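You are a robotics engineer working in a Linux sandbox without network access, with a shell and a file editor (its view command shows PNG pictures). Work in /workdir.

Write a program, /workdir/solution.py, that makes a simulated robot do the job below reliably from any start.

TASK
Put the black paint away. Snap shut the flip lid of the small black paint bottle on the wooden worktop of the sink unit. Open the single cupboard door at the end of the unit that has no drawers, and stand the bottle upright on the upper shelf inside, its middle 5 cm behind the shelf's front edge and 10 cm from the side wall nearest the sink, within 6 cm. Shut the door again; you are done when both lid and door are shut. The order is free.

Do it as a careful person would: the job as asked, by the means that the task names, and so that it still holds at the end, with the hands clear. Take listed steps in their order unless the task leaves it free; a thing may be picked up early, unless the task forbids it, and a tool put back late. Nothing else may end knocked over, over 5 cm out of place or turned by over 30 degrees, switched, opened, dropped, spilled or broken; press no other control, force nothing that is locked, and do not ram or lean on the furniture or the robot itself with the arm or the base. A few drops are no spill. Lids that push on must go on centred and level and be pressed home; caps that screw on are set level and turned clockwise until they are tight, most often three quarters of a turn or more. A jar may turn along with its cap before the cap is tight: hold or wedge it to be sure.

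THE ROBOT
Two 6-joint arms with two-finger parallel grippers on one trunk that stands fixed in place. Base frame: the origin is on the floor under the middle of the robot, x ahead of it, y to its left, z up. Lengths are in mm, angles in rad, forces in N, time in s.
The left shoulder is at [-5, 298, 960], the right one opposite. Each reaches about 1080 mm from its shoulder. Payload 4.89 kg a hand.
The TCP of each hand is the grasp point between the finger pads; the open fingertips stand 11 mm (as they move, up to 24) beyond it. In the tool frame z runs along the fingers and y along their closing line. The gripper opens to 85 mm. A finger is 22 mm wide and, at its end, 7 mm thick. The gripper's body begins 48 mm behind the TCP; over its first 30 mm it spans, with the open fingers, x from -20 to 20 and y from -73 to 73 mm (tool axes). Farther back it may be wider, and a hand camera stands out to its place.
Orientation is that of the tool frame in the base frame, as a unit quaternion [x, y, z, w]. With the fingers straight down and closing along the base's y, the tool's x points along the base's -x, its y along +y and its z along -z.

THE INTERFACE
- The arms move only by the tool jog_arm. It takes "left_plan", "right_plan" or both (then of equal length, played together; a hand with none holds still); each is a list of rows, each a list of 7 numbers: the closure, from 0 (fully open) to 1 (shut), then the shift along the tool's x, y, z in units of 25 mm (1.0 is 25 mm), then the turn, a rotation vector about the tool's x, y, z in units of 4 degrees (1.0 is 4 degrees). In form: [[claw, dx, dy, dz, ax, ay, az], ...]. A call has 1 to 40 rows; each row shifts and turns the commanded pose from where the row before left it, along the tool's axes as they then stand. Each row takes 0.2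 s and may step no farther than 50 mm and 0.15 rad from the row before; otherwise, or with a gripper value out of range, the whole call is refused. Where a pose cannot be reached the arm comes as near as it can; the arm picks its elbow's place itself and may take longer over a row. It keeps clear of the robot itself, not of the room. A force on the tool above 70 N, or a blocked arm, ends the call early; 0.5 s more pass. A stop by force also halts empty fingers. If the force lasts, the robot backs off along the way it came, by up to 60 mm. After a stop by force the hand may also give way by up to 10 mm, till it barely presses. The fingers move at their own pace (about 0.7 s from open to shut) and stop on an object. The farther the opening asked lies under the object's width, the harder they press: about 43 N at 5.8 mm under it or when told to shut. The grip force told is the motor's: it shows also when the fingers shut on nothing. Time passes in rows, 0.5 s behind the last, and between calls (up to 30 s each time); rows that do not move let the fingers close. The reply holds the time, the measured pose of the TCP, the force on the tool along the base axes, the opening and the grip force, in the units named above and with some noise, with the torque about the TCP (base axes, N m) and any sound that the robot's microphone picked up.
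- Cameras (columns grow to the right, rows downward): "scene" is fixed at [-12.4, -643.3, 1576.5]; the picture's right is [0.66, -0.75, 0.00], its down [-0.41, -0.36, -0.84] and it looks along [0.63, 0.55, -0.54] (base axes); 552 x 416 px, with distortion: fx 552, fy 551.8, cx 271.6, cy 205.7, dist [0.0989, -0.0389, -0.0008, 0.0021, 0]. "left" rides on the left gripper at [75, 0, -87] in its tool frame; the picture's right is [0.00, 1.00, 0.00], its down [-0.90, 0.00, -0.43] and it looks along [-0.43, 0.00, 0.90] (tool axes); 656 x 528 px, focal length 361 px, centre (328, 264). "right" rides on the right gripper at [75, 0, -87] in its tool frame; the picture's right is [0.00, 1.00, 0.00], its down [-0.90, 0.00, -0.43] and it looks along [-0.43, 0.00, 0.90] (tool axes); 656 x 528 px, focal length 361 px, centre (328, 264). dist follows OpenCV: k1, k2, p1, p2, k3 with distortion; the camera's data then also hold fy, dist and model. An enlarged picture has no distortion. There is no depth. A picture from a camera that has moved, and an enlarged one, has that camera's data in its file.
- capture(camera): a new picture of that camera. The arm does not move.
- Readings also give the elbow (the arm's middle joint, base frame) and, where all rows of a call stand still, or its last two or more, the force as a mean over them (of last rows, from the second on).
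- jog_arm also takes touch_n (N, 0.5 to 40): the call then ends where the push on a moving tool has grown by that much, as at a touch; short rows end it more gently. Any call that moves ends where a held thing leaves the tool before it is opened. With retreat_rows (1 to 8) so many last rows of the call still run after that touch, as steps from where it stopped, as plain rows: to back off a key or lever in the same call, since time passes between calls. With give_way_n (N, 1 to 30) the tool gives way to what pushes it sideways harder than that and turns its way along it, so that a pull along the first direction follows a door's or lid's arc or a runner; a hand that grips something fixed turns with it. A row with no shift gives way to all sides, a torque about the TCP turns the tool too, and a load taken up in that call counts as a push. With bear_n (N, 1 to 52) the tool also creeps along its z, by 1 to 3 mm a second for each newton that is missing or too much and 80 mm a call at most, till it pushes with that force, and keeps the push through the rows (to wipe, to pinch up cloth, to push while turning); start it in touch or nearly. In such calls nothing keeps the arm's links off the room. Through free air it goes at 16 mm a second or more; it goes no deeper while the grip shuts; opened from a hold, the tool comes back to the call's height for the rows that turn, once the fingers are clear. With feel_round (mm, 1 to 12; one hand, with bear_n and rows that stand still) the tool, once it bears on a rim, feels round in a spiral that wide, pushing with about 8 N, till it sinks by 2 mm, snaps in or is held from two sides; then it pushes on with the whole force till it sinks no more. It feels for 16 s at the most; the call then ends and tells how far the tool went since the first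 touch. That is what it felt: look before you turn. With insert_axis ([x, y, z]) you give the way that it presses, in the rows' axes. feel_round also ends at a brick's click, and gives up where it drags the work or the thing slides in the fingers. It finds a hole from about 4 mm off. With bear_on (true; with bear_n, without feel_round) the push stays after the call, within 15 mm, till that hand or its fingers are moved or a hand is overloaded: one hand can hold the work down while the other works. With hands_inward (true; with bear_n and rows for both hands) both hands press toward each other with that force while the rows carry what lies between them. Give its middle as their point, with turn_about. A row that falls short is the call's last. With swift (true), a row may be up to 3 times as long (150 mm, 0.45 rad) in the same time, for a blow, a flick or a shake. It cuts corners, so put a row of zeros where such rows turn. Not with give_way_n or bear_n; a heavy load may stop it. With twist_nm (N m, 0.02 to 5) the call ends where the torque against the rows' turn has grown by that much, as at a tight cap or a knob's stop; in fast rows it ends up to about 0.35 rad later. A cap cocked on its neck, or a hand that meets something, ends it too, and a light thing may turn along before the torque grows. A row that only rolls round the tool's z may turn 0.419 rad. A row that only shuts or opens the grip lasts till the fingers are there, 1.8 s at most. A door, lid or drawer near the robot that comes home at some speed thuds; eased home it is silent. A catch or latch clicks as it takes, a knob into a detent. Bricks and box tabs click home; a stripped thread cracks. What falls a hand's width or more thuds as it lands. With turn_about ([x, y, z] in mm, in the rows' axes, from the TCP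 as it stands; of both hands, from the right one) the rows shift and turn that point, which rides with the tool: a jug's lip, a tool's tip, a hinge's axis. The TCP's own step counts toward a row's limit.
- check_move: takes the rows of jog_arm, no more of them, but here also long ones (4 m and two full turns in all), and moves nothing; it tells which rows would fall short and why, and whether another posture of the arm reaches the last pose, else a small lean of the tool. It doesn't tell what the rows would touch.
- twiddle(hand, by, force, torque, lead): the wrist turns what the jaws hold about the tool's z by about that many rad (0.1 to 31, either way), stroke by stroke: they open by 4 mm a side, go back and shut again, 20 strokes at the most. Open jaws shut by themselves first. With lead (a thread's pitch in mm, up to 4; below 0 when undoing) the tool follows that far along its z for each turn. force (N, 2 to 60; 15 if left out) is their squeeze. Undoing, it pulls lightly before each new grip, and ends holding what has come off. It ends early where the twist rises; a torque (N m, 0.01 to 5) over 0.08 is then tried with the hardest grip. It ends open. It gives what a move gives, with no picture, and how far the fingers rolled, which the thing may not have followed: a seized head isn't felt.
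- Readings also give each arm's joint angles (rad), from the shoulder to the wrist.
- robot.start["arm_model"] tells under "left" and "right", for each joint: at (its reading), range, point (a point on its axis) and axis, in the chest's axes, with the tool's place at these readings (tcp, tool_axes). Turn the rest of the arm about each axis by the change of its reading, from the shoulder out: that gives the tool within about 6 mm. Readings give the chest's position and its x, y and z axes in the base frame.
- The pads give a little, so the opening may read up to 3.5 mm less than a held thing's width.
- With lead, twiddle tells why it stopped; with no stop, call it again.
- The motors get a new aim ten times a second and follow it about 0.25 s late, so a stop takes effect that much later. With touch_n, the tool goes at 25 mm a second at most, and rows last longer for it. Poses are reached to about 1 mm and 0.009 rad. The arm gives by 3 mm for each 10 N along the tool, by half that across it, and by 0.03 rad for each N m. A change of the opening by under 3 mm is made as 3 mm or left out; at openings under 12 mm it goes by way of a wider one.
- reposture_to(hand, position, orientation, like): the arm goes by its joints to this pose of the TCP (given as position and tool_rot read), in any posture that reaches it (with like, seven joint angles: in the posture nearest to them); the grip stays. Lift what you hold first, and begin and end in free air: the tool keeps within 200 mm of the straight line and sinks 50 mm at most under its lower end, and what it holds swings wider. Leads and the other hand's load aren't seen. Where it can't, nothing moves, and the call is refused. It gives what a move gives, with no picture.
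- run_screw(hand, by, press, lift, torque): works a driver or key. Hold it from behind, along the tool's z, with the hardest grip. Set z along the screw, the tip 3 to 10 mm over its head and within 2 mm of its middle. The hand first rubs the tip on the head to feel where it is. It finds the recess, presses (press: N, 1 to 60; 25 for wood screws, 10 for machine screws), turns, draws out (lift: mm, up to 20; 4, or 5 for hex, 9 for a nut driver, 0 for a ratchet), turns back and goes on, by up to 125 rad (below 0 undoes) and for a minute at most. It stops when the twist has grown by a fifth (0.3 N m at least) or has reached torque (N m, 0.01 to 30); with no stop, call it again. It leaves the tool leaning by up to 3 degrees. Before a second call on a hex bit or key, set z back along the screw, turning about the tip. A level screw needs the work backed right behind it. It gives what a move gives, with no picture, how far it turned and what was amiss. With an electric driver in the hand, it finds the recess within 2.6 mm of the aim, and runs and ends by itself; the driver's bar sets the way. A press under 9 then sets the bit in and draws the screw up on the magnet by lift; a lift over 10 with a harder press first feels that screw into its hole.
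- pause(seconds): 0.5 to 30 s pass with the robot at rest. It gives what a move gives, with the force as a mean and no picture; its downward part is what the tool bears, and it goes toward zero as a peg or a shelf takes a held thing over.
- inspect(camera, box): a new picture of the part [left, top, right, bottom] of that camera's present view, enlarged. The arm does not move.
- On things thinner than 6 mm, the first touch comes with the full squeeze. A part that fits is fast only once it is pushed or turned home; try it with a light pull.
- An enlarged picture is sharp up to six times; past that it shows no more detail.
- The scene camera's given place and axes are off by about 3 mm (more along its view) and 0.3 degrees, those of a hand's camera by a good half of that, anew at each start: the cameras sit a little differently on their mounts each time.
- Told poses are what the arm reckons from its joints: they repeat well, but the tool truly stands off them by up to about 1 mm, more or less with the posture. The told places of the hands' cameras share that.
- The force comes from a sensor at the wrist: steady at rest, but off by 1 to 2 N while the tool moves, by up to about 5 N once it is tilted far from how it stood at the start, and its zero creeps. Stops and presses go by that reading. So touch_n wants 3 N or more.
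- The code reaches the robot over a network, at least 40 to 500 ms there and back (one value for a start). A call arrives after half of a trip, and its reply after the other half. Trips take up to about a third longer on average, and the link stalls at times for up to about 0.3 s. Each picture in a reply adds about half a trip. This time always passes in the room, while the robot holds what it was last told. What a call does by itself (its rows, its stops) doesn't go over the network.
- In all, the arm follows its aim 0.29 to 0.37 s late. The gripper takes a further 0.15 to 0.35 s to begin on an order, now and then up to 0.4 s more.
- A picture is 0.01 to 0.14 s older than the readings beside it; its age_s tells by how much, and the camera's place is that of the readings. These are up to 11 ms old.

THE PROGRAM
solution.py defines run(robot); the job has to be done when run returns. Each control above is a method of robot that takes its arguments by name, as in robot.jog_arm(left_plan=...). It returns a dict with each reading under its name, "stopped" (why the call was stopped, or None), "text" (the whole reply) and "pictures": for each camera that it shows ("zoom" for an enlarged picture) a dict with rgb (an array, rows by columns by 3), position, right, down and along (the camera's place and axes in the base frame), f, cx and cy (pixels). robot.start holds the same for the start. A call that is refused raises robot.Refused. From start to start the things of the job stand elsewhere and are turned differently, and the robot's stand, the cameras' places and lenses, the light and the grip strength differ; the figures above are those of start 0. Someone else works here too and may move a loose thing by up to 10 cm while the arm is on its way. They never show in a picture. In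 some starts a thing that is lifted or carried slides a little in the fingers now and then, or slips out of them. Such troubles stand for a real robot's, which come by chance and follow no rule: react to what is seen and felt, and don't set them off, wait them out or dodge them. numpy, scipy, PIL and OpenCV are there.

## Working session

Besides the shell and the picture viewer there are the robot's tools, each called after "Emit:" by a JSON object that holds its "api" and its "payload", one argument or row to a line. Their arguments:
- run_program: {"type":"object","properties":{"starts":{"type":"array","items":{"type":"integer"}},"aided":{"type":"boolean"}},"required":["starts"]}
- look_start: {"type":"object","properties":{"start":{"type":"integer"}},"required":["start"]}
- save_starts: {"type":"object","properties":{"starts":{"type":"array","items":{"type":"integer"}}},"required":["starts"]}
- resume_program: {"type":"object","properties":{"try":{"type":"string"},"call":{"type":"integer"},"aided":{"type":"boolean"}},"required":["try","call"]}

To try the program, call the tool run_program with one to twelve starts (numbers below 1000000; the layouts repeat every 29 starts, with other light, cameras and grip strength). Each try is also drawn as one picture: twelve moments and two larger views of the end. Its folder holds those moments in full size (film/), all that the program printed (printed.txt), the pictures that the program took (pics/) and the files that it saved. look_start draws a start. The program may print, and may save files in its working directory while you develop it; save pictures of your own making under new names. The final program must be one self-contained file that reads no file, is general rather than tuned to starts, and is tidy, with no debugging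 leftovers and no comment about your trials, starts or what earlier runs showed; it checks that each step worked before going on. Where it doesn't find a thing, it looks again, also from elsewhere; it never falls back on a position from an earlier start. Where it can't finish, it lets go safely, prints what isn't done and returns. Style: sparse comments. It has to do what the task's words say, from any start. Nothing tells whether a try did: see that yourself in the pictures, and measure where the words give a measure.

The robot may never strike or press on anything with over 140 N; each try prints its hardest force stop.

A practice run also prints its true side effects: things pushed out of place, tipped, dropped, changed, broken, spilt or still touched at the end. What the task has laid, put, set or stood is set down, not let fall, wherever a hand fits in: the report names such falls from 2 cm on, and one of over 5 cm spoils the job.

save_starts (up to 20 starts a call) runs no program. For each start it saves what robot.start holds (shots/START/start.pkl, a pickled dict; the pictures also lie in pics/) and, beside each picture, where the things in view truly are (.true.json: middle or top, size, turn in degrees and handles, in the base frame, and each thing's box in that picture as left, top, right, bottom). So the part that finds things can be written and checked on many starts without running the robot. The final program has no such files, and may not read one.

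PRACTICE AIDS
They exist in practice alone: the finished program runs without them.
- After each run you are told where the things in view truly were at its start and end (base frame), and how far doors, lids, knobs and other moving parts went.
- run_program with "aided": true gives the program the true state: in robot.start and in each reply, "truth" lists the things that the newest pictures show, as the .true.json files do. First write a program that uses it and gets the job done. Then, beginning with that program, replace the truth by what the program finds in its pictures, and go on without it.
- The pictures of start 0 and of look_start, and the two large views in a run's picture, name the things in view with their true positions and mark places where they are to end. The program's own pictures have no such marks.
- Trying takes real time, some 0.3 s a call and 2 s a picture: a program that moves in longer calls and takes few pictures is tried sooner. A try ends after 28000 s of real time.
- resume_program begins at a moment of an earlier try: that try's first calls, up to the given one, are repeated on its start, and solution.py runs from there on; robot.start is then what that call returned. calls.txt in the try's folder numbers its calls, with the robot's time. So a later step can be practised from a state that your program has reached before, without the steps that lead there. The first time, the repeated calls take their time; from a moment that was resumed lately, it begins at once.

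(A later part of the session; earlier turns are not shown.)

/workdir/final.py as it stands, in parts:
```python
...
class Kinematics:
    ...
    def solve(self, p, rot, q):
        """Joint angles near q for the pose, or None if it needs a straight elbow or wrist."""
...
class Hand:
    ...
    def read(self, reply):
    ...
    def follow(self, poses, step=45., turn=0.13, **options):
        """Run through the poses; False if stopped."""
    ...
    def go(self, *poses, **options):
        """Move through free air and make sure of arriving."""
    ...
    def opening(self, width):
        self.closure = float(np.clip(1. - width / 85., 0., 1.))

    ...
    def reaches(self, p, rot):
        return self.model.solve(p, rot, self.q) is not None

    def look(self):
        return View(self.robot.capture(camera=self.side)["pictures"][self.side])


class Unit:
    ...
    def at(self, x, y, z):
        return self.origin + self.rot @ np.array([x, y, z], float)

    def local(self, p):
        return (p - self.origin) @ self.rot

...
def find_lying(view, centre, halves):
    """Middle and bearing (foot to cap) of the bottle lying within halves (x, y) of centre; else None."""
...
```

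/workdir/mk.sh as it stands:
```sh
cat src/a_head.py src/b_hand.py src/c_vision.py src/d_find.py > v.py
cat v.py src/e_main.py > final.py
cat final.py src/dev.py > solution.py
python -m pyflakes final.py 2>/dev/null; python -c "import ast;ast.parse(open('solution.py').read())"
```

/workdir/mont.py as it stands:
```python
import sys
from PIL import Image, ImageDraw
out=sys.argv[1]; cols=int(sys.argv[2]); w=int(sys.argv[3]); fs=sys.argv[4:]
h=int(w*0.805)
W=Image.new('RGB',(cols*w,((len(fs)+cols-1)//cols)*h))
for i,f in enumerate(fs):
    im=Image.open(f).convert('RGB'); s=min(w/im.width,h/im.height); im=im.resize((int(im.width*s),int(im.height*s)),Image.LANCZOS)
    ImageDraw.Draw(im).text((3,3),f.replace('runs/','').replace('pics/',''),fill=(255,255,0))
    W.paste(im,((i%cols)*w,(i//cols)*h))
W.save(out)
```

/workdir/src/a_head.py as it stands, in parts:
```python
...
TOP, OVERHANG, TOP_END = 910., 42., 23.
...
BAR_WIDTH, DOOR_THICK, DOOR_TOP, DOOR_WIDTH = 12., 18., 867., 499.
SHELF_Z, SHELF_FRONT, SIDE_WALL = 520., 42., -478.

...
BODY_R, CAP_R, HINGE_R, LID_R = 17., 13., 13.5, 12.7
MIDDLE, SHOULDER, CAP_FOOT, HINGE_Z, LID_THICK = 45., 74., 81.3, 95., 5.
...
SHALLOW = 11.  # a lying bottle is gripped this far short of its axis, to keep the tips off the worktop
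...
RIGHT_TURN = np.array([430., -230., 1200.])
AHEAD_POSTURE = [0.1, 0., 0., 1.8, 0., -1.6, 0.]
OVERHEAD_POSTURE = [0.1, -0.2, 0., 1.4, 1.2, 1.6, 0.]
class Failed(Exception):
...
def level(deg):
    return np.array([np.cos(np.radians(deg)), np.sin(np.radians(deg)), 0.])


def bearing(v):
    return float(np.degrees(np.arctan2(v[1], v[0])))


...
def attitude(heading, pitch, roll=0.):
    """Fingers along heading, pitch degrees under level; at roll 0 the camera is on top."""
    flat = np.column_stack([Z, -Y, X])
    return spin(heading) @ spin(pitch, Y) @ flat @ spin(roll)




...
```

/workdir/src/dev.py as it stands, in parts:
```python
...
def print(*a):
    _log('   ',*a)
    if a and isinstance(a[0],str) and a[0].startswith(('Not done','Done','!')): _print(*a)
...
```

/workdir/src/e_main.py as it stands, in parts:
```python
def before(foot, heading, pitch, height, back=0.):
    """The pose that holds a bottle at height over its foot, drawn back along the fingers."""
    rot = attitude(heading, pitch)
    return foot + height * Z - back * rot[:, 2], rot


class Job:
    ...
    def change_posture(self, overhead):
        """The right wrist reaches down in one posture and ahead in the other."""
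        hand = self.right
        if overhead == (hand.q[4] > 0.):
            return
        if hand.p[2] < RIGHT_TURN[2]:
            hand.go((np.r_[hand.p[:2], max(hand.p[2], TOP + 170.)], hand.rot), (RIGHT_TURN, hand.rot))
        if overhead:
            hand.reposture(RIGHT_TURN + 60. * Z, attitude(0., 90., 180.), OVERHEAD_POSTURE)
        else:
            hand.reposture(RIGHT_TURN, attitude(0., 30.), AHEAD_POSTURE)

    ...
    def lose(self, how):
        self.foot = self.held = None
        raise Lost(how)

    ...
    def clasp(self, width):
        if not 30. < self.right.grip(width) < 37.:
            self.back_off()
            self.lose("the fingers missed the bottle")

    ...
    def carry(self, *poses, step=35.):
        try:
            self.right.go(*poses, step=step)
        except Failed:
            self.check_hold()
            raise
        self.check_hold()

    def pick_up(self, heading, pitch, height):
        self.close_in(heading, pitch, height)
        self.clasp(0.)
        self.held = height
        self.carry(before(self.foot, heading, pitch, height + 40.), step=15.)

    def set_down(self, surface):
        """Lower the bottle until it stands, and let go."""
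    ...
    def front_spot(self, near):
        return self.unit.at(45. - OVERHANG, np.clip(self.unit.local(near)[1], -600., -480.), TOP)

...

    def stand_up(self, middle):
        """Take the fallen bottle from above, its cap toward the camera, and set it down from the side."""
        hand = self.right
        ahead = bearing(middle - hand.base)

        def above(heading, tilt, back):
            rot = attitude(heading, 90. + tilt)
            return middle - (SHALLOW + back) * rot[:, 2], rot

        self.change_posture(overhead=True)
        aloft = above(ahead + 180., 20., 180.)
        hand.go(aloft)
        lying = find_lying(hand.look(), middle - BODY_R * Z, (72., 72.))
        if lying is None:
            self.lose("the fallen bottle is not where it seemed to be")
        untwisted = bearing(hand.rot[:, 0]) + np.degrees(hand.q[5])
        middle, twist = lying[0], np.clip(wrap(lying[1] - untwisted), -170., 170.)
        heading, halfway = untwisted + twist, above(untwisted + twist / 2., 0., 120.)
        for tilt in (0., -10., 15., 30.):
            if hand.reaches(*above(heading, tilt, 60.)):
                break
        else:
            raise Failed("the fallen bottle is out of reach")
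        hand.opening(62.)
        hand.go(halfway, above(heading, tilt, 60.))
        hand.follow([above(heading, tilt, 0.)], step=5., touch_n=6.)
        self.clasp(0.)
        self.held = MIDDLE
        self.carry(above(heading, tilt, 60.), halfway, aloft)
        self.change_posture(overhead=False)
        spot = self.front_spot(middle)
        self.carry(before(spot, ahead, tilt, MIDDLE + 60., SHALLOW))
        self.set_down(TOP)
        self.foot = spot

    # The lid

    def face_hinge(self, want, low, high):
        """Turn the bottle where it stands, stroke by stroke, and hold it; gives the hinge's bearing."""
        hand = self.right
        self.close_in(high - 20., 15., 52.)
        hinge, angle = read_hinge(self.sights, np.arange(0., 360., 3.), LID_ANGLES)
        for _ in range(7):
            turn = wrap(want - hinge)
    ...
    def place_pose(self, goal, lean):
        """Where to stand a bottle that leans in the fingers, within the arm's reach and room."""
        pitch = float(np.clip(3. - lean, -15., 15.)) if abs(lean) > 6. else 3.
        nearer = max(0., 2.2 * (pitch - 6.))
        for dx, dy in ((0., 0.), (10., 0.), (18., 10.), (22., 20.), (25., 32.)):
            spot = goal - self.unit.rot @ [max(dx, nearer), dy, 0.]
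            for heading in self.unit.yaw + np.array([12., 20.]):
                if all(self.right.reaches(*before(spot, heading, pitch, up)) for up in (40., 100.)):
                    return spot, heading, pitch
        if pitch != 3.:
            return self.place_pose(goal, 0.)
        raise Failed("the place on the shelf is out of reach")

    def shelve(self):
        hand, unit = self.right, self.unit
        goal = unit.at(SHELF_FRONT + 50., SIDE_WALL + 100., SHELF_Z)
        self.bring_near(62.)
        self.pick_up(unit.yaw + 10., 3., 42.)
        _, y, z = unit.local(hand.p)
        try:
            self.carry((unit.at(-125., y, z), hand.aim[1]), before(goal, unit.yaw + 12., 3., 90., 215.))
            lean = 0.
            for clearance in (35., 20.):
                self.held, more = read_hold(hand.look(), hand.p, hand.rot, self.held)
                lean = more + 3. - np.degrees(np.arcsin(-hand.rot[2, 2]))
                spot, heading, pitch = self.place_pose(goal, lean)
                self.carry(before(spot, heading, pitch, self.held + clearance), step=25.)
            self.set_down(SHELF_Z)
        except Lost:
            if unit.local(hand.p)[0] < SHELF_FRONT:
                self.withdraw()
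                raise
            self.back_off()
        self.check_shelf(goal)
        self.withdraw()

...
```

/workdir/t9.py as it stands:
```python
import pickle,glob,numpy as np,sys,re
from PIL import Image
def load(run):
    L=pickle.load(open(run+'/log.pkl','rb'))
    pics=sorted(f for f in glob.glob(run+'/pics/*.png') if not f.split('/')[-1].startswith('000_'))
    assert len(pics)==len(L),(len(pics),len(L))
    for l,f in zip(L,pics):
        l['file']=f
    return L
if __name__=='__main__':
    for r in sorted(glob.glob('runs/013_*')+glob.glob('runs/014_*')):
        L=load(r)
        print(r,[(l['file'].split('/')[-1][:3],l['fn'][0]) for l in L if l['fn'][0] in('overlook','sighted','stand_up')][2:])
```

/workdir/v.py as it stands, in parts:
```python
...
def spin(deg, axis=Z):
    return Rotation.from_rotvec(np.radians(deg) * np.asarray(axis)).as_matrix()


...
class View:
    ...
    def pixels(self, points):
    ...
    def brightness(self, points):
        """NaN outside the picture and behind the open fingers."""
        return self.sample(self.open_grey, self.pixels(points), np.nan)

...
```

Emit:
{"api": "resume_program", "payload": {
  "try": "015_start15",
  "call": 78
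}}

```text
start 15: the program ran to its end; ended at 157 s after 6 calls; force stops 0; side effects: black bottle is still touched; unit u1 door1 is still touched; picture: runs/016_start15/film.png
truly, at the start (base frame, mm): black paint flip lid middle [818.0, -74.0, 1016.0], turned to 110.0 degrees (shut 0.0, open 165.0); wash-up unit cupboard door middle [777.0, 158.0, 510.0], turned to 0.0 degrees (shut 0.0, open 94.0); black paint bottle middle [799.0, -64.0, 956.0], turned -117.0 degrees; black paint bottle's cap middle [799.0, -64.0, 999.0], turned -117.0 degrees
truly, at the end (base frame, mm): black paint flip lid middle [468.0, -231.0, 1243.0], turned to -0.0 degrees (shut 0.0, open 165.0); wash-up unit cupboard door middle [523.0, 355.0, 510.0], turned to 79.9 degrees (shut 0.0, open 94.0); black paint bottle middle [441.0, -231.0, 1199.0], turned 21.0 degrees; black paint bottle's cap middle [463.0, -231.0, 1235.0], turned 21.0 degrees
truly, parts that move: black paint flip lid turns from 0 (shut) to 165 (open) degrees: 110 at the start, -0 to 110 on the way, -0 at the end; wash-up unit cupboard door turns from 0 (shut) to 94 (open) degrees: 0 at the start, 0 to 80 on the way, 79.9 at the end; left wash-up unit sink cupboard door turns from 0 (shut) to 94 (open) degrees: 0 at the start, 0 to 0 on the way, 0 at the end
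[431.0, -230.2, 1200.2] [0.068, -0.435, 0.0, 1.878, 1.777, 1.445, -0.342] 32.8
refused [ 430. -230. 1200.] [0.1, 0.0, 0.0, 1.8, 0.0, -1.6, 0.0] it found no way there; nothing moved
refused [ 490. -230. 1200.] [0.1, 0.0, 0.0, 1.8, 0.0, -1.6, 0.0] it found no way there; nothing moved
refused [ 530. -290. 1200.] [0.1, 0.0, 0.0, 1.8, 0.0, -1.6, 0.0] it found no way there; nothing moved
refused [ 530. -290. 1200.] [0.1, 0.0, 0.0, 1.8, 0.0, -1.6, 0.0] it found no way there; nothing moved
refused [ 430. -230. 1280.] [0.1, 0.0, 0.0, 1.8, 0.0, -1.6, 0.0] it found no way there; nothing moved
ok [ 430. -230. 1200.] [0.298, -0.56, 0.0, 2.349, 2.819, 1.829, -2.985] 32.8 156.8
```

```bash
cd /workdir && python - <<'EOF'
p='src/e_main.py'; s=open(p).read()
a=s.index("    def stand_up(self"); b=s.index("    # The lid")
s=s[:a]+'''    def stand_up(self, middle):
        """Take the fallen bottle from above, its cap toward the camera, and tip it up on the front strip."""
        hand = self.right
        plane = bearing(middle - hand.base) - WRIST_OFFSET

        def above(lean, roll, back):
            rot = attitude(plane, 90. - lean, roll)
            return middle - (SHALLOW + back) * rot[:, 2], rot

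        def rolling(start, end):
            return [above(30., roll, 170.) for roll in np.linspace(start, end, 3)]

        self.change_posture(overhead=True)
        hand.go(above(25., 180., 180.))
        lying = find_lying(hand.look(), middle - BODY_R * Z, (72., 72.))
        if lying is None:
            self.lose("the fallen bottle is not where it seemed to be")
        middle, roll = lying[0], np.clip((plane - lying[1]) % 360., *ROLL_RANGE)
        for lean in (0., 12., 22.):
            if hand.reaches(*above(lean, roll, 55.)):
                break
        else:
            raise Failed("the fallen bottle is out of reach")
        hand.opening(54.)
        hand.go(*rolling(180., roll), above(lean, roll, 45.))
        hand.follow([above(lean, roll, 0.)], step=5., touch_n=6.)
        self.clasp(0.)
        self.held = MIDDLE
        spot, end = self.front_spot(middle), ROLL_RANGE[int(roll > 180.)]
        upright = attitude(plane, -lean * np.cos(np.radians(roll)), end)
        self.carry(above(lean, roll, 45.), *rolling(roll, end), (spot + 110. * Z - SHALLOW * upright[:, 2], upright))
        self.set_down(TOP)
        self.foot, middle = spot, spot + 40. * Z
        hand.go(*rolling(end, 180.))
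        self.change_posture(overhead=False)

'''+s[b:]
s=s.replace('''        if hand.p[2] < RIGHT_TURN[2]:
            hand.go((np.r_[hand.p[:2], max(hand.p[2], TOP + 170.)], hand.rot), (RIGHT_TURN, hand.rot))
''','''        if hand.p[2] < RIGHT_TURN[2]:
            hand.go((np.r_[hand.p[:2], max(hand.p[2], TOP + 130.)], hand.rot), (RIGHT_TURN, hand.rot))
''')
open(p,'w').write(s)
p='src/a_head.py'; s=open(p).read()
s=s.replace("AHEAD_POSTURE =","WRIST_OFFSET = 9.  # degrees between the right arm's plane and the way to its tool\nROLL_RANGE = 8., 352.  # of the right hand in the overhead posture\nAHEAD_POSTURE =")
open(p,'w').write(s)
EOF
cat > src/scenB.py <<'EOF'

_open=Job.open_door
def _s(self):
    _open(self)
    rng=np.random.default_rng(int(abs(self.right.robot.start['pictures']['scene']['position'][0])*1000)+SEED)
    hand=self.right; old=self.foot.copy()
    h=bearing(old-hand.base)
    self.pick_up(h,22.,45.)
    d=rng.uniform(-180,180); back=abs(d)>75
    m=self.unit.at(40+55*max(0,-np.cos(np.radians(d))) if back else 0,(-490 if d>0 else -455) if back else rng.uniform(-530,-470),TOP)
    print('! stage topple at',self.unit.local(m).round(),round(d))
    self.carry(before(m,h,22.,85.)); self.set_down(TOP)
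    R=attitude(h,45); hand.opening(0.)
    tip=lambda p:(p-24*R[:,2],R)
    s=m-40*level(d)
    hand.follow([(hand.p+70*Z,R),tip(s+135*Z),tip(s+90*Z)])
    hand.follow([tip(s+90*Z+70*level(d))],step=8.)
    hand.follow([tip(s+160*Z+70*level(d))])
    self.foot=self.held=None
Job.open_door=_s
SEED=0
EOF
sh mk.sh; cat final.py src/dev.py src/scenB.py > solution.py
```

```text
(no output)
```

Emit:
{"api": "run_program", "payload": {
  "starts": [2,3,5,11,15,16,0,12]
}}

```text
start 2: the program ran to its end; ended at 235 s after 122 calls; force stops 0; side effects: none; picture: runs/017_start2/film.png
truly, at the start (base frame, mm): black paint flip lid middle [782.0, -166.0, 1016.0], turned to 110.0 degrees (shut 0.0, open 165.0); wash-up unit cupboard door middle [777.0, 108.0, 510.0], turned to 0.0 degrees (shut 0.0, open 94.0); black paint bottle middle [798.0, -151.0, 956.0], turned 132.0 degrees; black paint bottle's cap middle [798.0, -151.0, 999.0], turned 132.0 degrees
truly, at the end (base frame, mm): wash-up unit cupboard door middle [777.0, 107.0, 510.0], turned to 0.0 degrees (shut 0.0, open 94.0)
truly, parts that move: black paint flip lid turns from 0 (shut) to 165 (open) degrees: 110 at the start, -0 to 110 on the way, -0 at the end; wash-up unit cupboard door turns from 0 (shut) to 94 (open) degrees: 0 at the start, 0 to 80 on the way, 0 at the end; left wash-up unit sink cupboard door turns from 0 (shut) to 94 (open) degrees: 0 at the start, 0 to 0 on the way, 0 at the end
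! stage topple at [   0. -505.  910.] -48
Done: lid shut, bottle on the shelf, door shut.

start 3: the program ran to its end; ended at 216 s after 114 calls; force stops 0; side effects: none; picture: runs/017_start3/film.png
truly, at the start (base frame, mm): black paint flip lid middle [748.0, -165.0, 1016.0], turned to 110.0 degrees (shut 0.0, open 165.0); wash-up unit cupboard door middle [777.0, 208.0, 510.0], turned to 0.0 degrees (shut 0.0, open 94.0); black paint bottle middle [770.0, -165.0, 956.0], turned 90.0 degrees; black paint bottle's cap middle [770.0, -165.0, 999.0], turned 90.0 degrees
truly, at the end (base frame, mm): wash-up unit cupboard door middle [777.0, 208.0, 510.0], turned to 0.0 degrees (shut 0.0, open 94.0)
truly, parts that move: black paint flip lid turns from 0 (shut) to 165 (open) degrees: 110 at the start, -0 to 110 on the way, -0 at the end; wash-up unit cupboard door turns from 0 (shut) to 94 (open) degrees: 0 at the start, 0 to 79.2 on the way, 0 at the end; left wash-up unit sink cupboard door turns from 0 (shut) to 94 (open) degrees: 0 at the start, 0 to 0 on the way, 0 at the end; plant sprayer trigger turns from 0 (shut) to 20 (open) degrees: -0 at the start, -0 to -0 on the way, -0 at the end
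! stage topple at [  90. -455.  910.] -155
Done: lid shut, bottle on the shelf, door shut.

start 5: the program ran to its end; ended at 227 s after 120 calls; force stops 0; side effects: none; picture: runs/017_start5/film.png
truly, at the start (base frame, mm): black paint flip lid middle [719.0, -72.0, 1016.0], turned to 110.0 degrees (shut 0.0, open 165.0); wash-up unit cupboard door middle [727.0, 158.0, 510.0], turned to 0.0 degrees (shut 0.0, open 94.0); black paint bottle middle [737.0, -61.0, 956.0], turned 121.0 degrees; black paint bottle's cap middle [737.0, -61.0, 999.0], turned 121.0 degrees
truly, at the end (base frame, mm): wash-up unit cupboard door middle [727.0, 157.0, 510.0], turned to 0.0 degrees (shut 0.0, open 94.0)
truly, parts that move: black paint flip lid turns from 0 (shut) to 165 (open) degrees: 110 at the start, -0 to 110 on the way, -0 at the end; wash-up unit cupboard door turns from 0 (shut) to 94 (open) degrees: 0 at the start, 0 to 74.9 on the way, 0 at the end; left wash-up unit sink cupboard door turns from 0 (shut) to 94 (open) degrees: 0 at the start, 0 to 0 on the way, 0 at the end
! stage topple at [  -0. -474.  910.] -9
Done: lid shut, bottle on the shelf, door shut.

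start 11: the program ran to its end; ended at 191 s after 115 calls; force stops 0; side effects: none; picture: runs/017_start11/film.png
truly, at the start (base frame, mm): black paint flip lid middle [866.0, -175.0, 1016.0], turned to 110.0 degrees (shut 0.0, open 165.0); wash-up unit cupboard door middle [877.0, 108.0, 510.0], turned to 0.0 degrees (shut 0.0, open 94.0); black paint bottle middle [886.0, -182.0, 956.0], turned 71.0 degrees
truly, at the end (base frame, mm): wash-up unit cupboard door middle [877.0, 108.0, 510.0], turned to 0.0 degrees (shut 0.0, open 94.0)
truly, parts that move: black paint flip lid turns from 0 (shut) to 165 (open) degrees: 110 at the start, -0 to 110 on the way, -0 at the end; wash-up unit cupboard door turns from 0 (shut) to 94 (open) degrees: 0 at the start, 0 to 80.1 on the way, 0 at the end; left wash-up unit sink cupboard door turns from 0 (shut) to 94 (open) degrees: 0 at the start, 0 to 0 on the way, 0 at the end
! stage topple at [  53. -455.  910.] -103
Done: lid shut, bottle on the shelf, door shut.

start 15: the program ran to its end; ended at 257 s after 127 calls; force stops 0; side effects: none; picture: runs/017_start15/film.png
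truly, at the start (base frame, mm): black paint flip lid middle [818.0, -74.0, 1016.0], turned to 110.0 degrees (shut 0.0, open 165.0); wash-up unit cupboard door middle [777.0, 158.0, 510.0], turned to 0.0 degrees (shut 0.0, open 94.0); black paint bottle middle [799.0, -64.0, 956.0], turned -117.0 degrees; black paint bottle's cap middle [799.0, -64.0, 999.0], turned -117.0 degrees
truly, at the end (base frame, mm): wash-up unit cupboard door middle [777.0, 158.0, 510.0], turned to 0.0 degrees (shut 0.0, open 94.0)
truly, parts that move: black paint flip lid turns from 0 (shut) to 165 (open) degrees: 110 at the start, -0 to 110 on the way, -0 at the end; wash-up unit cupboard door turns from 0 (shut) to 94 (open) degrees: 0 at the start, 0 to 80 on the way, 0 at the end; left wash-up unit sink cupboard door turns from 0 (shut) to 94 (open) degrees: 0 at the start, 0 to 0 on the way, 0 at the end
! stage topple at [  -0. -495.  910.] 46
Done: lid shut, bottle on the shelf, door shut.

start 16: the program ran to its end; ended at 244 s after 117 calls; force stops 0; side effects: none; picture: runs/017_start16/film.png
truly, at the start (base frame, mm): black paint flip lid middle [717.0, -245.0, 1016.0], turned to 110.0 degrees (shut 0.0, open 165.0); wash-up unit cupboard door middle [727.0, 58.0, 510.0], turned to 0.0 degrees (shut 0.0, open 94.0); black paint bottle middle [702.0, -260.0, 956.0], turned -45.0 degrees; black paint bottle's cap middle [702.0, -260.0, 999.0], turned -45.0 degrees
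truly, at the end (base frame, mm): wash-up unit cupboard door middle [727.0, 58.0, 510.0], turned to 0.0 degrees (shut 0.0, open 94.0)
truly, parts that move: black paint flip lid turns from 0 (shut) to 165 (open) degrees: 110 at the start, -0 to 110 on the way, -0 at the end; wash-up unit cupboard door turns from 0 (shut) to 94 (open) degrees: 0 at the start, 0 to 75.9 on the way, 0 at the end; left wash-up unit sink cupboard door turns from 0 (shut) to 94 (open) degrees: 0 at the start, 0 to 0 on the way, 0 at the end
! stage topple at [  55. -490.  910.] 105
Done: lid shut, bottle on the shelf, door shut.

start 0: the program ran to its end; ended at 281 s after 120 calls; force stops 0; side effects: none; picture: runs/017_start0/film.png
truly, at the start (base frame, mm): black paint flip lid middle [698.0, -223.0, 1016.0], turned to 110.0 degrees (shut 0.0, open 165.0); wash-up unit cupboard door middle [727.0, 158.0, 510.0], turned to 0.0 degrees (shut 0.0, open 94.0); black paint bottle middle [720.0, -223.0, 956.0], turned 90.0 degrees; black paint bottle's cap middle [720.0, -223.0, 999.0], turned 90.0 degrees
truly, at the end (base frame, mm): wash-up unit cupboard door middle [727.0, 158.0, 510.0], turned to 0.0 degrees (shut 0.0, open 94.0)
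truly, parts that move: black paint flip lid turns from 0 (shut) to 165 (open) degrees: 110 at the start, -0 to 110 on the way, -0 at the end; wash-up unit cupboard door turns from 0 (shut) to 94 (open) degrees: 0 at the start, 0 to 75.1 on the way, 0 at the end; left wash-up unit sink cupboard door turns from 0 (shut) to 94 (open) degrees: 0 at the start, 0 to 0 on the way, 0 at the end
! stage topple at [   0. -507.  910.] -60
Done: lid shut, bottle on the shelf, door shut.

start 12: the program ran to its end; ended at 232 s after 121 calls; force stops 0; side effects: none; picture: runs/017_start12/film.png
truly, at the start (base frame, mm): black paint flip lid middle [726.0, -184.0, 1016.0], turned to 110.0 degrees (shut 0.0, open 165.0); wash-up unit cupboard door middle [727.0, 58.0, 510.0], turned to 0.0 degrees (shut 0.0, open 94.0); black paint bottle middle [748.0, -184.0, 956.0], turned 91.0 degrees; black paint bottle's cap middle [748.0, -184.0, 999.0], turned 91.0 degrees
truly, at the end (base frame, mm): wash-up unit cupboard door middle [727.0, 58.0, 510.0], turned to 0.0 degrees (shut 0.0, open 94.0)
truly, parts that move: black paint flip lid turns from 0 (shut) to 165 (open) degrees: 110 at the start, -0 to 110 on the way, -0 at the end; wash-up unit cupboard door turns from 0 (shut) to 94 (open) degrees: 0 at the start, 0 to 75.8 on the way, 0 at the end; left wash-up unit sink cupboard door turns from 0 (shut) to 94 (open) degrees: 0 at the start, 0 to 0 on the way, 0 at the end
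! stage topple at [  82. -490.  910.] 139
Done: lid shut, bottle on the shelf, door shut.
```

```bash
cd /workdir && for s in 2 3 5 11 15 16 0 12; do echo == $s; awk '/stage topple/{f=1} f' runs/017_start$s/log.txt | grep -E "lying|out of reach|shelf \[|set_down stand_up|found|thud" | cut -c1-200; done
```

```text
== 2
    lying (array([ 807.5, -185.5,  927. ]), np.float64(318.0)) 0.48796457052230835
    lying (array([ 812.4, -188.5,  927. ]), np.float64(317.0)) 0.5874037146568298
#74 set_down stand_up r 143.4 [759.0, -190.4, 958.3] F [-1.5, -0.3, 0.4] w 33.3 30.8 stopped in row 24 (right hand): the force on the tool changed by as much as was asked; the commanded pose now lies 
    shelf [855.6 -20.4 520. ] [859.7 -20.7 520. ]
== 3
#59 _s work r 116.5 [808.7, -16.3, 1064.2] F [0.8, -1.6, -1.2] w 0.0 25.7 right hand out of reach, approached as far as the arm can: row 6 (row 6: joint 4 at its end (1 is at the shoulder); short by 3
#61 _s work r 119.9 [815.8, -17.6, 1052.2] F [0.8, -1.1, -1.4] w 0.0 25.6 right hand out of reach, approached as far as the arm can: row 2 (row 2: joint 4 at its end (1 is at the shoulder); short by 3
    found [860.6   2.2 910. ]
    shelf [862.8  79.2 520. ] [861.   77.9 520. ]
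== 5
    lying (array([777.7, -61.2, 927. ]), np.float64(0.0)) 0.5682697296142578
    lying (array([782.9, -60.1, 927. ]), np.float64(0.0)) 0.6490566730499268
#75 set_down stand_up r 142.2 [709.9, -78.1, 958.4] F [0.4, -2.7, -0.3] w 32.8 44.0 stopped in row 24 (right hand): the force on the tool changed by as much as was asked; the commanded pose now lies o
    shelf [808.4  27.  520. ] [809.9  28.  520. ]
== 11
#60 _s work r 103.8 [849.5, -104.8, 1064.6] F [-2.3, 2.0, -0.9] w 0.0 28.3 right hand out of reach, approached as far as the arm can: row 5 (row 5: joint 4 at its end (1 is at the shoulder); short by 
#61 _s work r 104.9 [856.3, -108.4, 1057.3] F [-2.9, 1.8, 0.8] w 0.0 27.6 right hand out of reach, approached as far as the arm can: row 2 (row 2: joint 4 at its end (1 is at the shoulder); short by 4
#62 _s work r 105.8 [857.1, -109.3, 1058.3] F [-2.8, 0.7, -0.3] w 0.0 28.3 right hand out of reach, approached as far as the arm can: row 1 (row 1: joint 4 at its end (1 is at the shoulder); short by 
    found [921.1 -92.1 910. ]
    shelf [959.2 -15.2 520. ] [960.9 -17.4 520. ]
== 15
    lying (array([818.4, -50.7, 927. ]), np.float64(38.0)) 0.5184345841407776
    lying (array([813.9, -50.7, 927. ]), np.float64(39.0)) 0.5967885255813599
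#81 set_down stand_up r 167.2 [761.0, -75.9, 954.9] F [-2.7, -5.2, -1.3] w 33.2 35.9 stopped in row 25 (right hand): the force on the tool changed by as much as was asked; the commanded pose now lies 
    shelf [847.7  27.9 520. ] [860.8  30.1 520. ]
== 16
    lying (array([ 753.4, -122.3,  927. ]), np.float64(115.0)) 0.5670704245567322
    lying (array([ 752.7, -126.1,  927. ]), np.float64(113.0)) 0.649029016494751
#70 set_down stand_up r 150.2 [711.5, -173.8, 954.1] F [-2.9, -2.2, 2.7] w 32.8 45.0 stopped in row 25 (right hand): the force on the tool changed by as much as was asked; the commanded pose now lies 
    shelf [810.  -66.3 520. ] [811.5 -68.4 520. ]
== 0
    lying (array([ 739.6, -134.2,  927. ]), np.float64(315.0)) 0.5367342829704285
    lying (array([ 741.1, -138. ,  927. ]), np.float64(315.0)) 0.6318994760513306
#72 set_down stand_up r 173.1 [710.1, -141.2, 956.7] F [-0.6, -0.9, -1.6] w 32.9 43.5 stopped in row 24 (right hand): the force on the tool changed by as much as was asked; the commanded pose now lies
    shelf [810.2  32.1 520. ] [809.4  30.  520. ]
== 12
    lying (array([ 768. , -131.8,  927. ]), np.float64(123.0)) 0.6870728135108948
    lying (array([ 765.8, -130.3,  927. ]), np.float64(123.0)) 0.6833690404891968
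#74 set_down stand_up r 144.6 [711.8, -172.7, 957.0] F [2.3, -4.3, 0.7] w 33.2 40.3 stopped in row 24 (right hand): the force on the tool changed by as much as was asked; the commanded pose now lies o
    shelf [806.5 -68.8 520. ] [810.7 -67.8 520. ]
```

View /workdir/runs/017_start5/film.png

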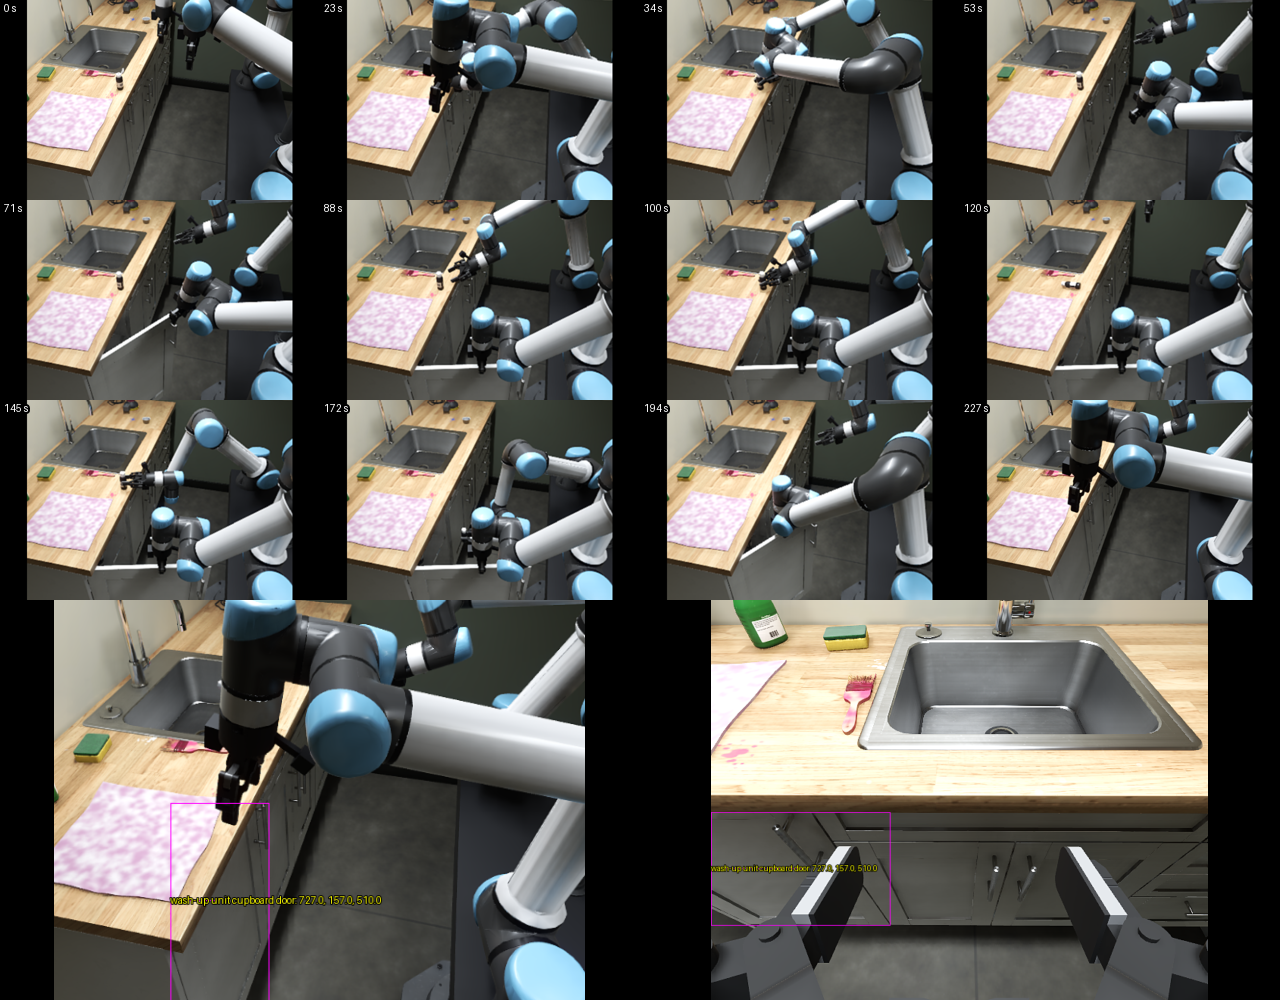

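```bash
cd /workdir && cat > t12.py <<'EOF'
from t9 import *
import v
from v import *
from PIL import ImageDraw
outs=[]
for r in ('017_start5','017_start11'):
    L=load('runs/'+r); t=open('runs/'+r+'/log.txt').read()
    o=np.array([float(x) for x in re.findall(r'-?\d+\.\d*',t.split('unit [')[1].split(']')[0])])
    for l in [[l for l in L if l['fn'][0]=='shelve'][0],[l for l in L if l['fn'][0]=='check_shelf'][0]]:
        im=Image.open(l['file']).convert('RGB'); a=np.array(im)
        view=View(dict(l['pic'],rgb=a)); im=Image.fromarray((255*(a/255.)**0.6).astype(np.uint8)); d=ImageDraw.Draw(im)
        def line(a,b,c):
            P=view.pixels(o+np.linspace(a,b,30))
            for p in P: d.ellipse([p[0]-1,p[1]-1,p[0]+1,p[1]+1],fill=c)
        line([42,-478,520],[42,-18,520],'red'); line([42,-478,520],[500,-478,520],'lime'); line([18,-478,520],[18,-478,800],'cyan')
        line([92,-378,520],[92,-378,620],'yellow')
        f=f'/tmp/o{len(outs)}.png'; im.save(f); outs.append(f)
print(outs)
EOF
python t12.py && python mont.py /tmp/m.png 2 656 /tmp/o0.png /tmp/o1.png /tmp/o2.png /tmp/o3.png
```

```text
['/tmp/o0.png', '/tmp/o1.png', '/tmp/o2.png', '/tmp/o3.png']
```

View /tmp/m.png

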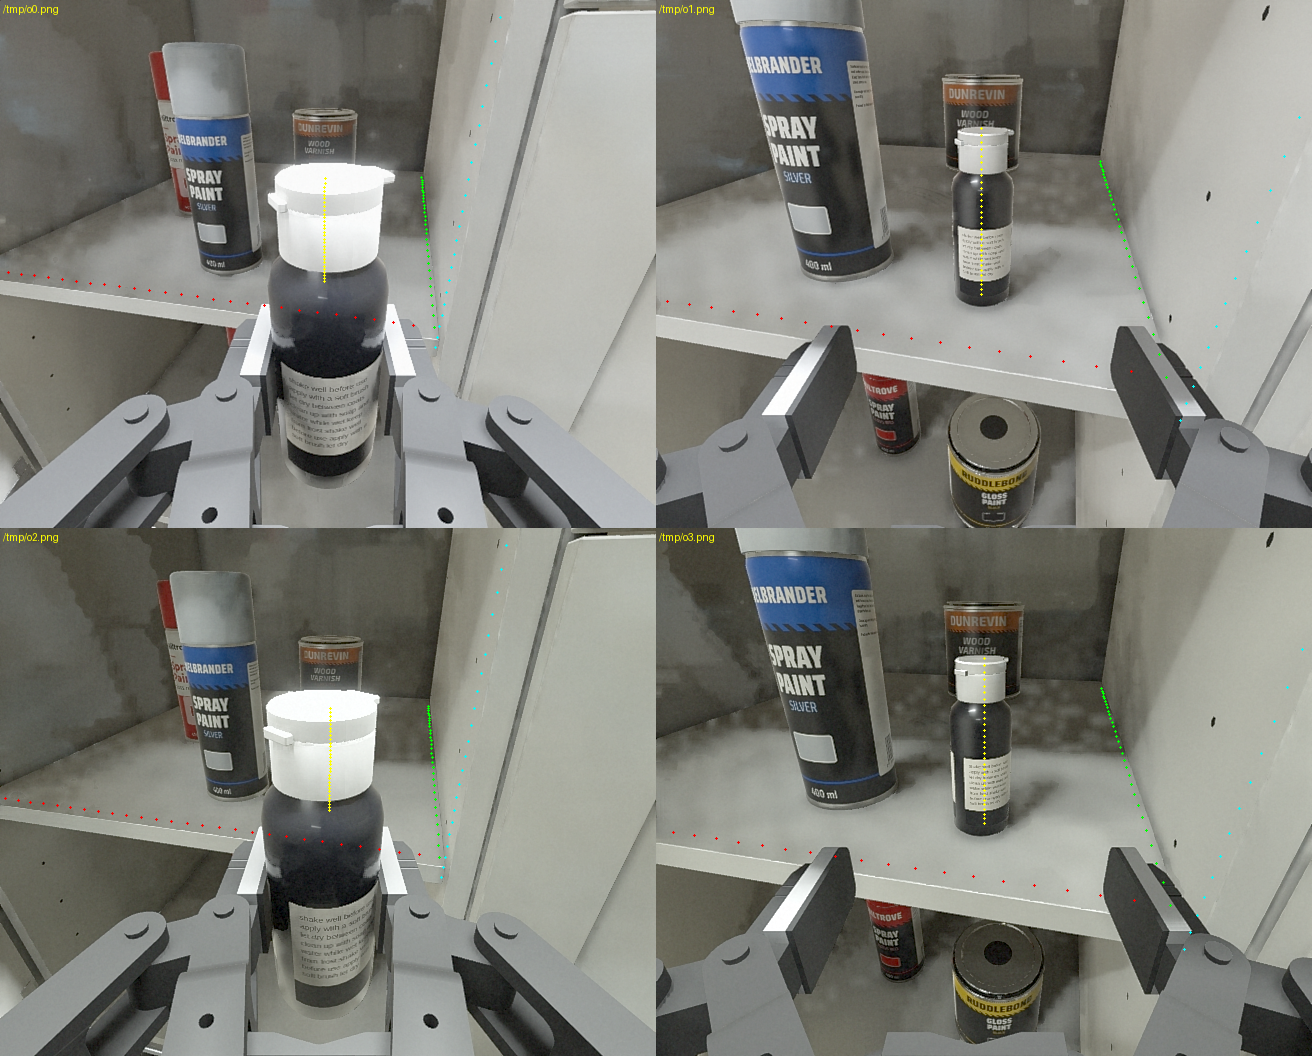

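```bash
cd /workdir && cat > t13.py <<'EOF'
from t9 import *
from v import *
res=[]
for r in sorted(glob.glob('runs/017_*')+glob.glob('runs/010_*')):
    L=load(r); t=open(r+'/log.txt').read()
    ln=t.split('unit [')[1].split('\n')[0]; n=[float(x) for x in re.findall(r'-?\d+\.\d*(?:e-?\d+)?',ln)]
    o=np.array(n[:3]); R=spin(n[3])
    l=[l for l in L if l['fn'][0]=='check_shelf'][0]
    view=View(dict(l['pic'],rgb=np.array(Image.open(l['file']).convert('RGB'))))
    xs=np.arange(24,50,0.5); ys=np.linspace(-430,-340,20)
    b=lambda x:np.nanmean(view.brightness(o+np.array([[x,y,520] for y in ys])@R.T))
    sc=[b(x-1.5)-b(x+1.5) for x in xs]
    ws=np.arange(-495,-460,0.5); zs=np.linspace(150,350,20)
    c=lambda y:np.nanmean(view.brightness(o+np.array([[x,y,520] for x in zs])@R.T))
    sw=[abs(c(y-2)-c(y+2)) for y in ws]
    res.append((xs[np.argmax(sc)],ws[np.argmax(sw)])); print(r,res[-1])
print(np.median(res,0))
EOF
python t13.py
```

```text
runs/010_start45 (np.float64(32.0), np.float64(-484.5))
runs/010_start46 (np.float64(34.5), np.float64(-484.0))
runs/010_start47 (np.float64(32.0), np.float64(-483.0))
runs/010_start48 (np.float64(30.5), np.float64(-486.0))
runs/010_start58 (np.float64(33.5), np.float64(-482.0))
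runs/010_start59 (np.float64(33.0), np.float64(-487.5))
runs/010_start60 (np.float64(34.0), np.float64(-480.0))
runs/010_start61 (np.float64(34.0), np.float64(-486.5))
runs/010_start62 (np.float64(32.0), np.float64(-484.5))
runs/010_start63 (np.float64(31.5), np.float64(-486.0))
runs/010_start64 (np.float64(32.5), np.float64(-486.0))
runs/010_start65 (np.float64(34.5), np.float64(-487.5))
runs/017_start0 (np.float64(32.0), np.float64(-484.5))
runs/017_start11 (np.float64(32.0), np.float64(-487.0))
runs/017_start12 (np.float64(30.5), np.float64(-488.5))
runs/017_start15 (np.float64(34.5), np.float64(-489.0))
runs/017_start16 (np.float64(31.0), np.float64(-487.0))
runs/017_start2 (np.float64(33.5), np.float64(-484.0))
runs/017_start3 (np.float64(30.0), np.float64(-483.5))
runs/017_start5 (np.float64(30.0), np.float64(-485.5))
[  32.   -485.75]
```

```bash
cd /workdir && python - <<'EOF'
p='src/a_head.py'; s=open(p).read()
s=s.replace("SHELF_Z, SHELF_FRONT, SIDE_WALL = 520., 42., -478.","SHELF_Z, SHELF_FRONT, SIDE_WALL = 520., 32., -483.")
open(p,'w').write(s)
p='src/e_main.py'; s=open(p).read()
s=s.replace("nearer = max(0., 2.2 * (pitch - 6.))","nearer = max(0., 2.2 * (pitch - 10.5))")
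s=s.replace("((0., 0.), (10., 0.), (18., 10.), (22., 20.), (25., 32.))","((0., 0.), (8., 5.), (12., 15.), (16., 26.), (22., 34.))")
s=s.replace("3., 90., 215.))","3., 90., 205.))")
open(p,'w').write(s)
EOF
sh mk.sh; cat > t14.py <<'EOF'
import pickle,numpy as np,glob,json
from final import *
s=pickle.load(open('/workdir/shots/0/start.pkl','rb'))
K=Kinematics(s['arm_model']['right'],np.array(s['chest position']))
q0=np.array(AHEAD_POSTURE)[K.JOINTS]
q0=K.solve(*before(np.array([700,-100,520.]),12,3,90),K.solve(RIGHT_TURN,attitude(0,30),q0))
print(q0)
for hx in (818,868,918):
    for hy in (308,358,408,458,508):
        out=[]
        for dx,dy in ((0., 0.), (8., 5.), (12., 15.), (16., 26.), (22., 34.)):
            for h in (12,20,28):
                for pitch in (3,10):
                    spot=np.array([hx+82-dx,hy-383-dy,520.])
                    if all(K.solve(*before(spot,h,pitch,up),q0) is not None for up in (40,100)): out.append((dx,dy,h,pitch))
        print(hx,hy,out[:1],[o for o in out if o[3]==3 and o[2]<25][:1])
from collections import Counter
c=Counter()
for n in range(20):
    for f in glob.glob(f'shots/{n}/**/*.true.json',recursive=True):
        t=json.load(open(f)); t=t['things'] if isinstance(t,dict) else t
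        d=[x for x in t if x['name']=='wash-up unit cupboard door']
        if d: c[tuple(np.round(np.array(d[0]['centre'][:2])+[-9,250],-1))]+=1; break
print(c)
EOF
python t14.py
```

```text
[ 0.30915685  1.21588038  1.73771804  1.33024823 -1.67035743  0.00514082]
818 308 [(0.0, 0.0, 12, 3)] [(0.0, 0.0, 12, 3)]
818 358 [(0.0, 0.0, 12, 3)] [(0.0, 0.0, 12, 3)]
818 408 [(0.0, 0.0, 12, 3)] [(0.0, 0.0, 12, 3)]
818 458 [(0.0, 0.0, 12, 3)] [(0.0, 0.0, 12, 3)]
818 508 [(0.0, 0.0, 28, 3)] [(8.0, 5.0, 20, 3)]
868 308 [(0.0, 0.0, 12, 3)] [(0.0, 0.0, 12, 3)]
868 358 [(0.0, 0.0, 12, 3)] [(0.0, 0.0, 12, 3)]
868 408 [(0.0, 0.0, 12, 3)] [(0.0, 0.0, 12, 3)]
868 458 [(12.0, 15.0, 20, 3)] [(12.0, 15.0, 20, 3)]
868 508 [] []
918 308 [(0.0, 0.0, 12, 3)] [(0.0, 0.0, 12, 3)]
918 358 [(12.0, 15.0, 20, 3)] [(12.0, 15.0, 20, 3)]
918 408 [] []
918 458 [] []
918 508 [] []
Counter({(np.float64(770.0), np.float64(410.0)): 6, (np.float64(720.0), np.float64(310.0)): 4, (np.float64(720.0), np.float64(410.0)): 3, (np.float64(770.0), np.float64(360.0)): 3, (np.float64(770.0), np.float64(460.0)): 2, (np.float64(870.0), np.float64(360.0)): 1, (np.float64(720.0), np.float64(360.0)): 1})
```

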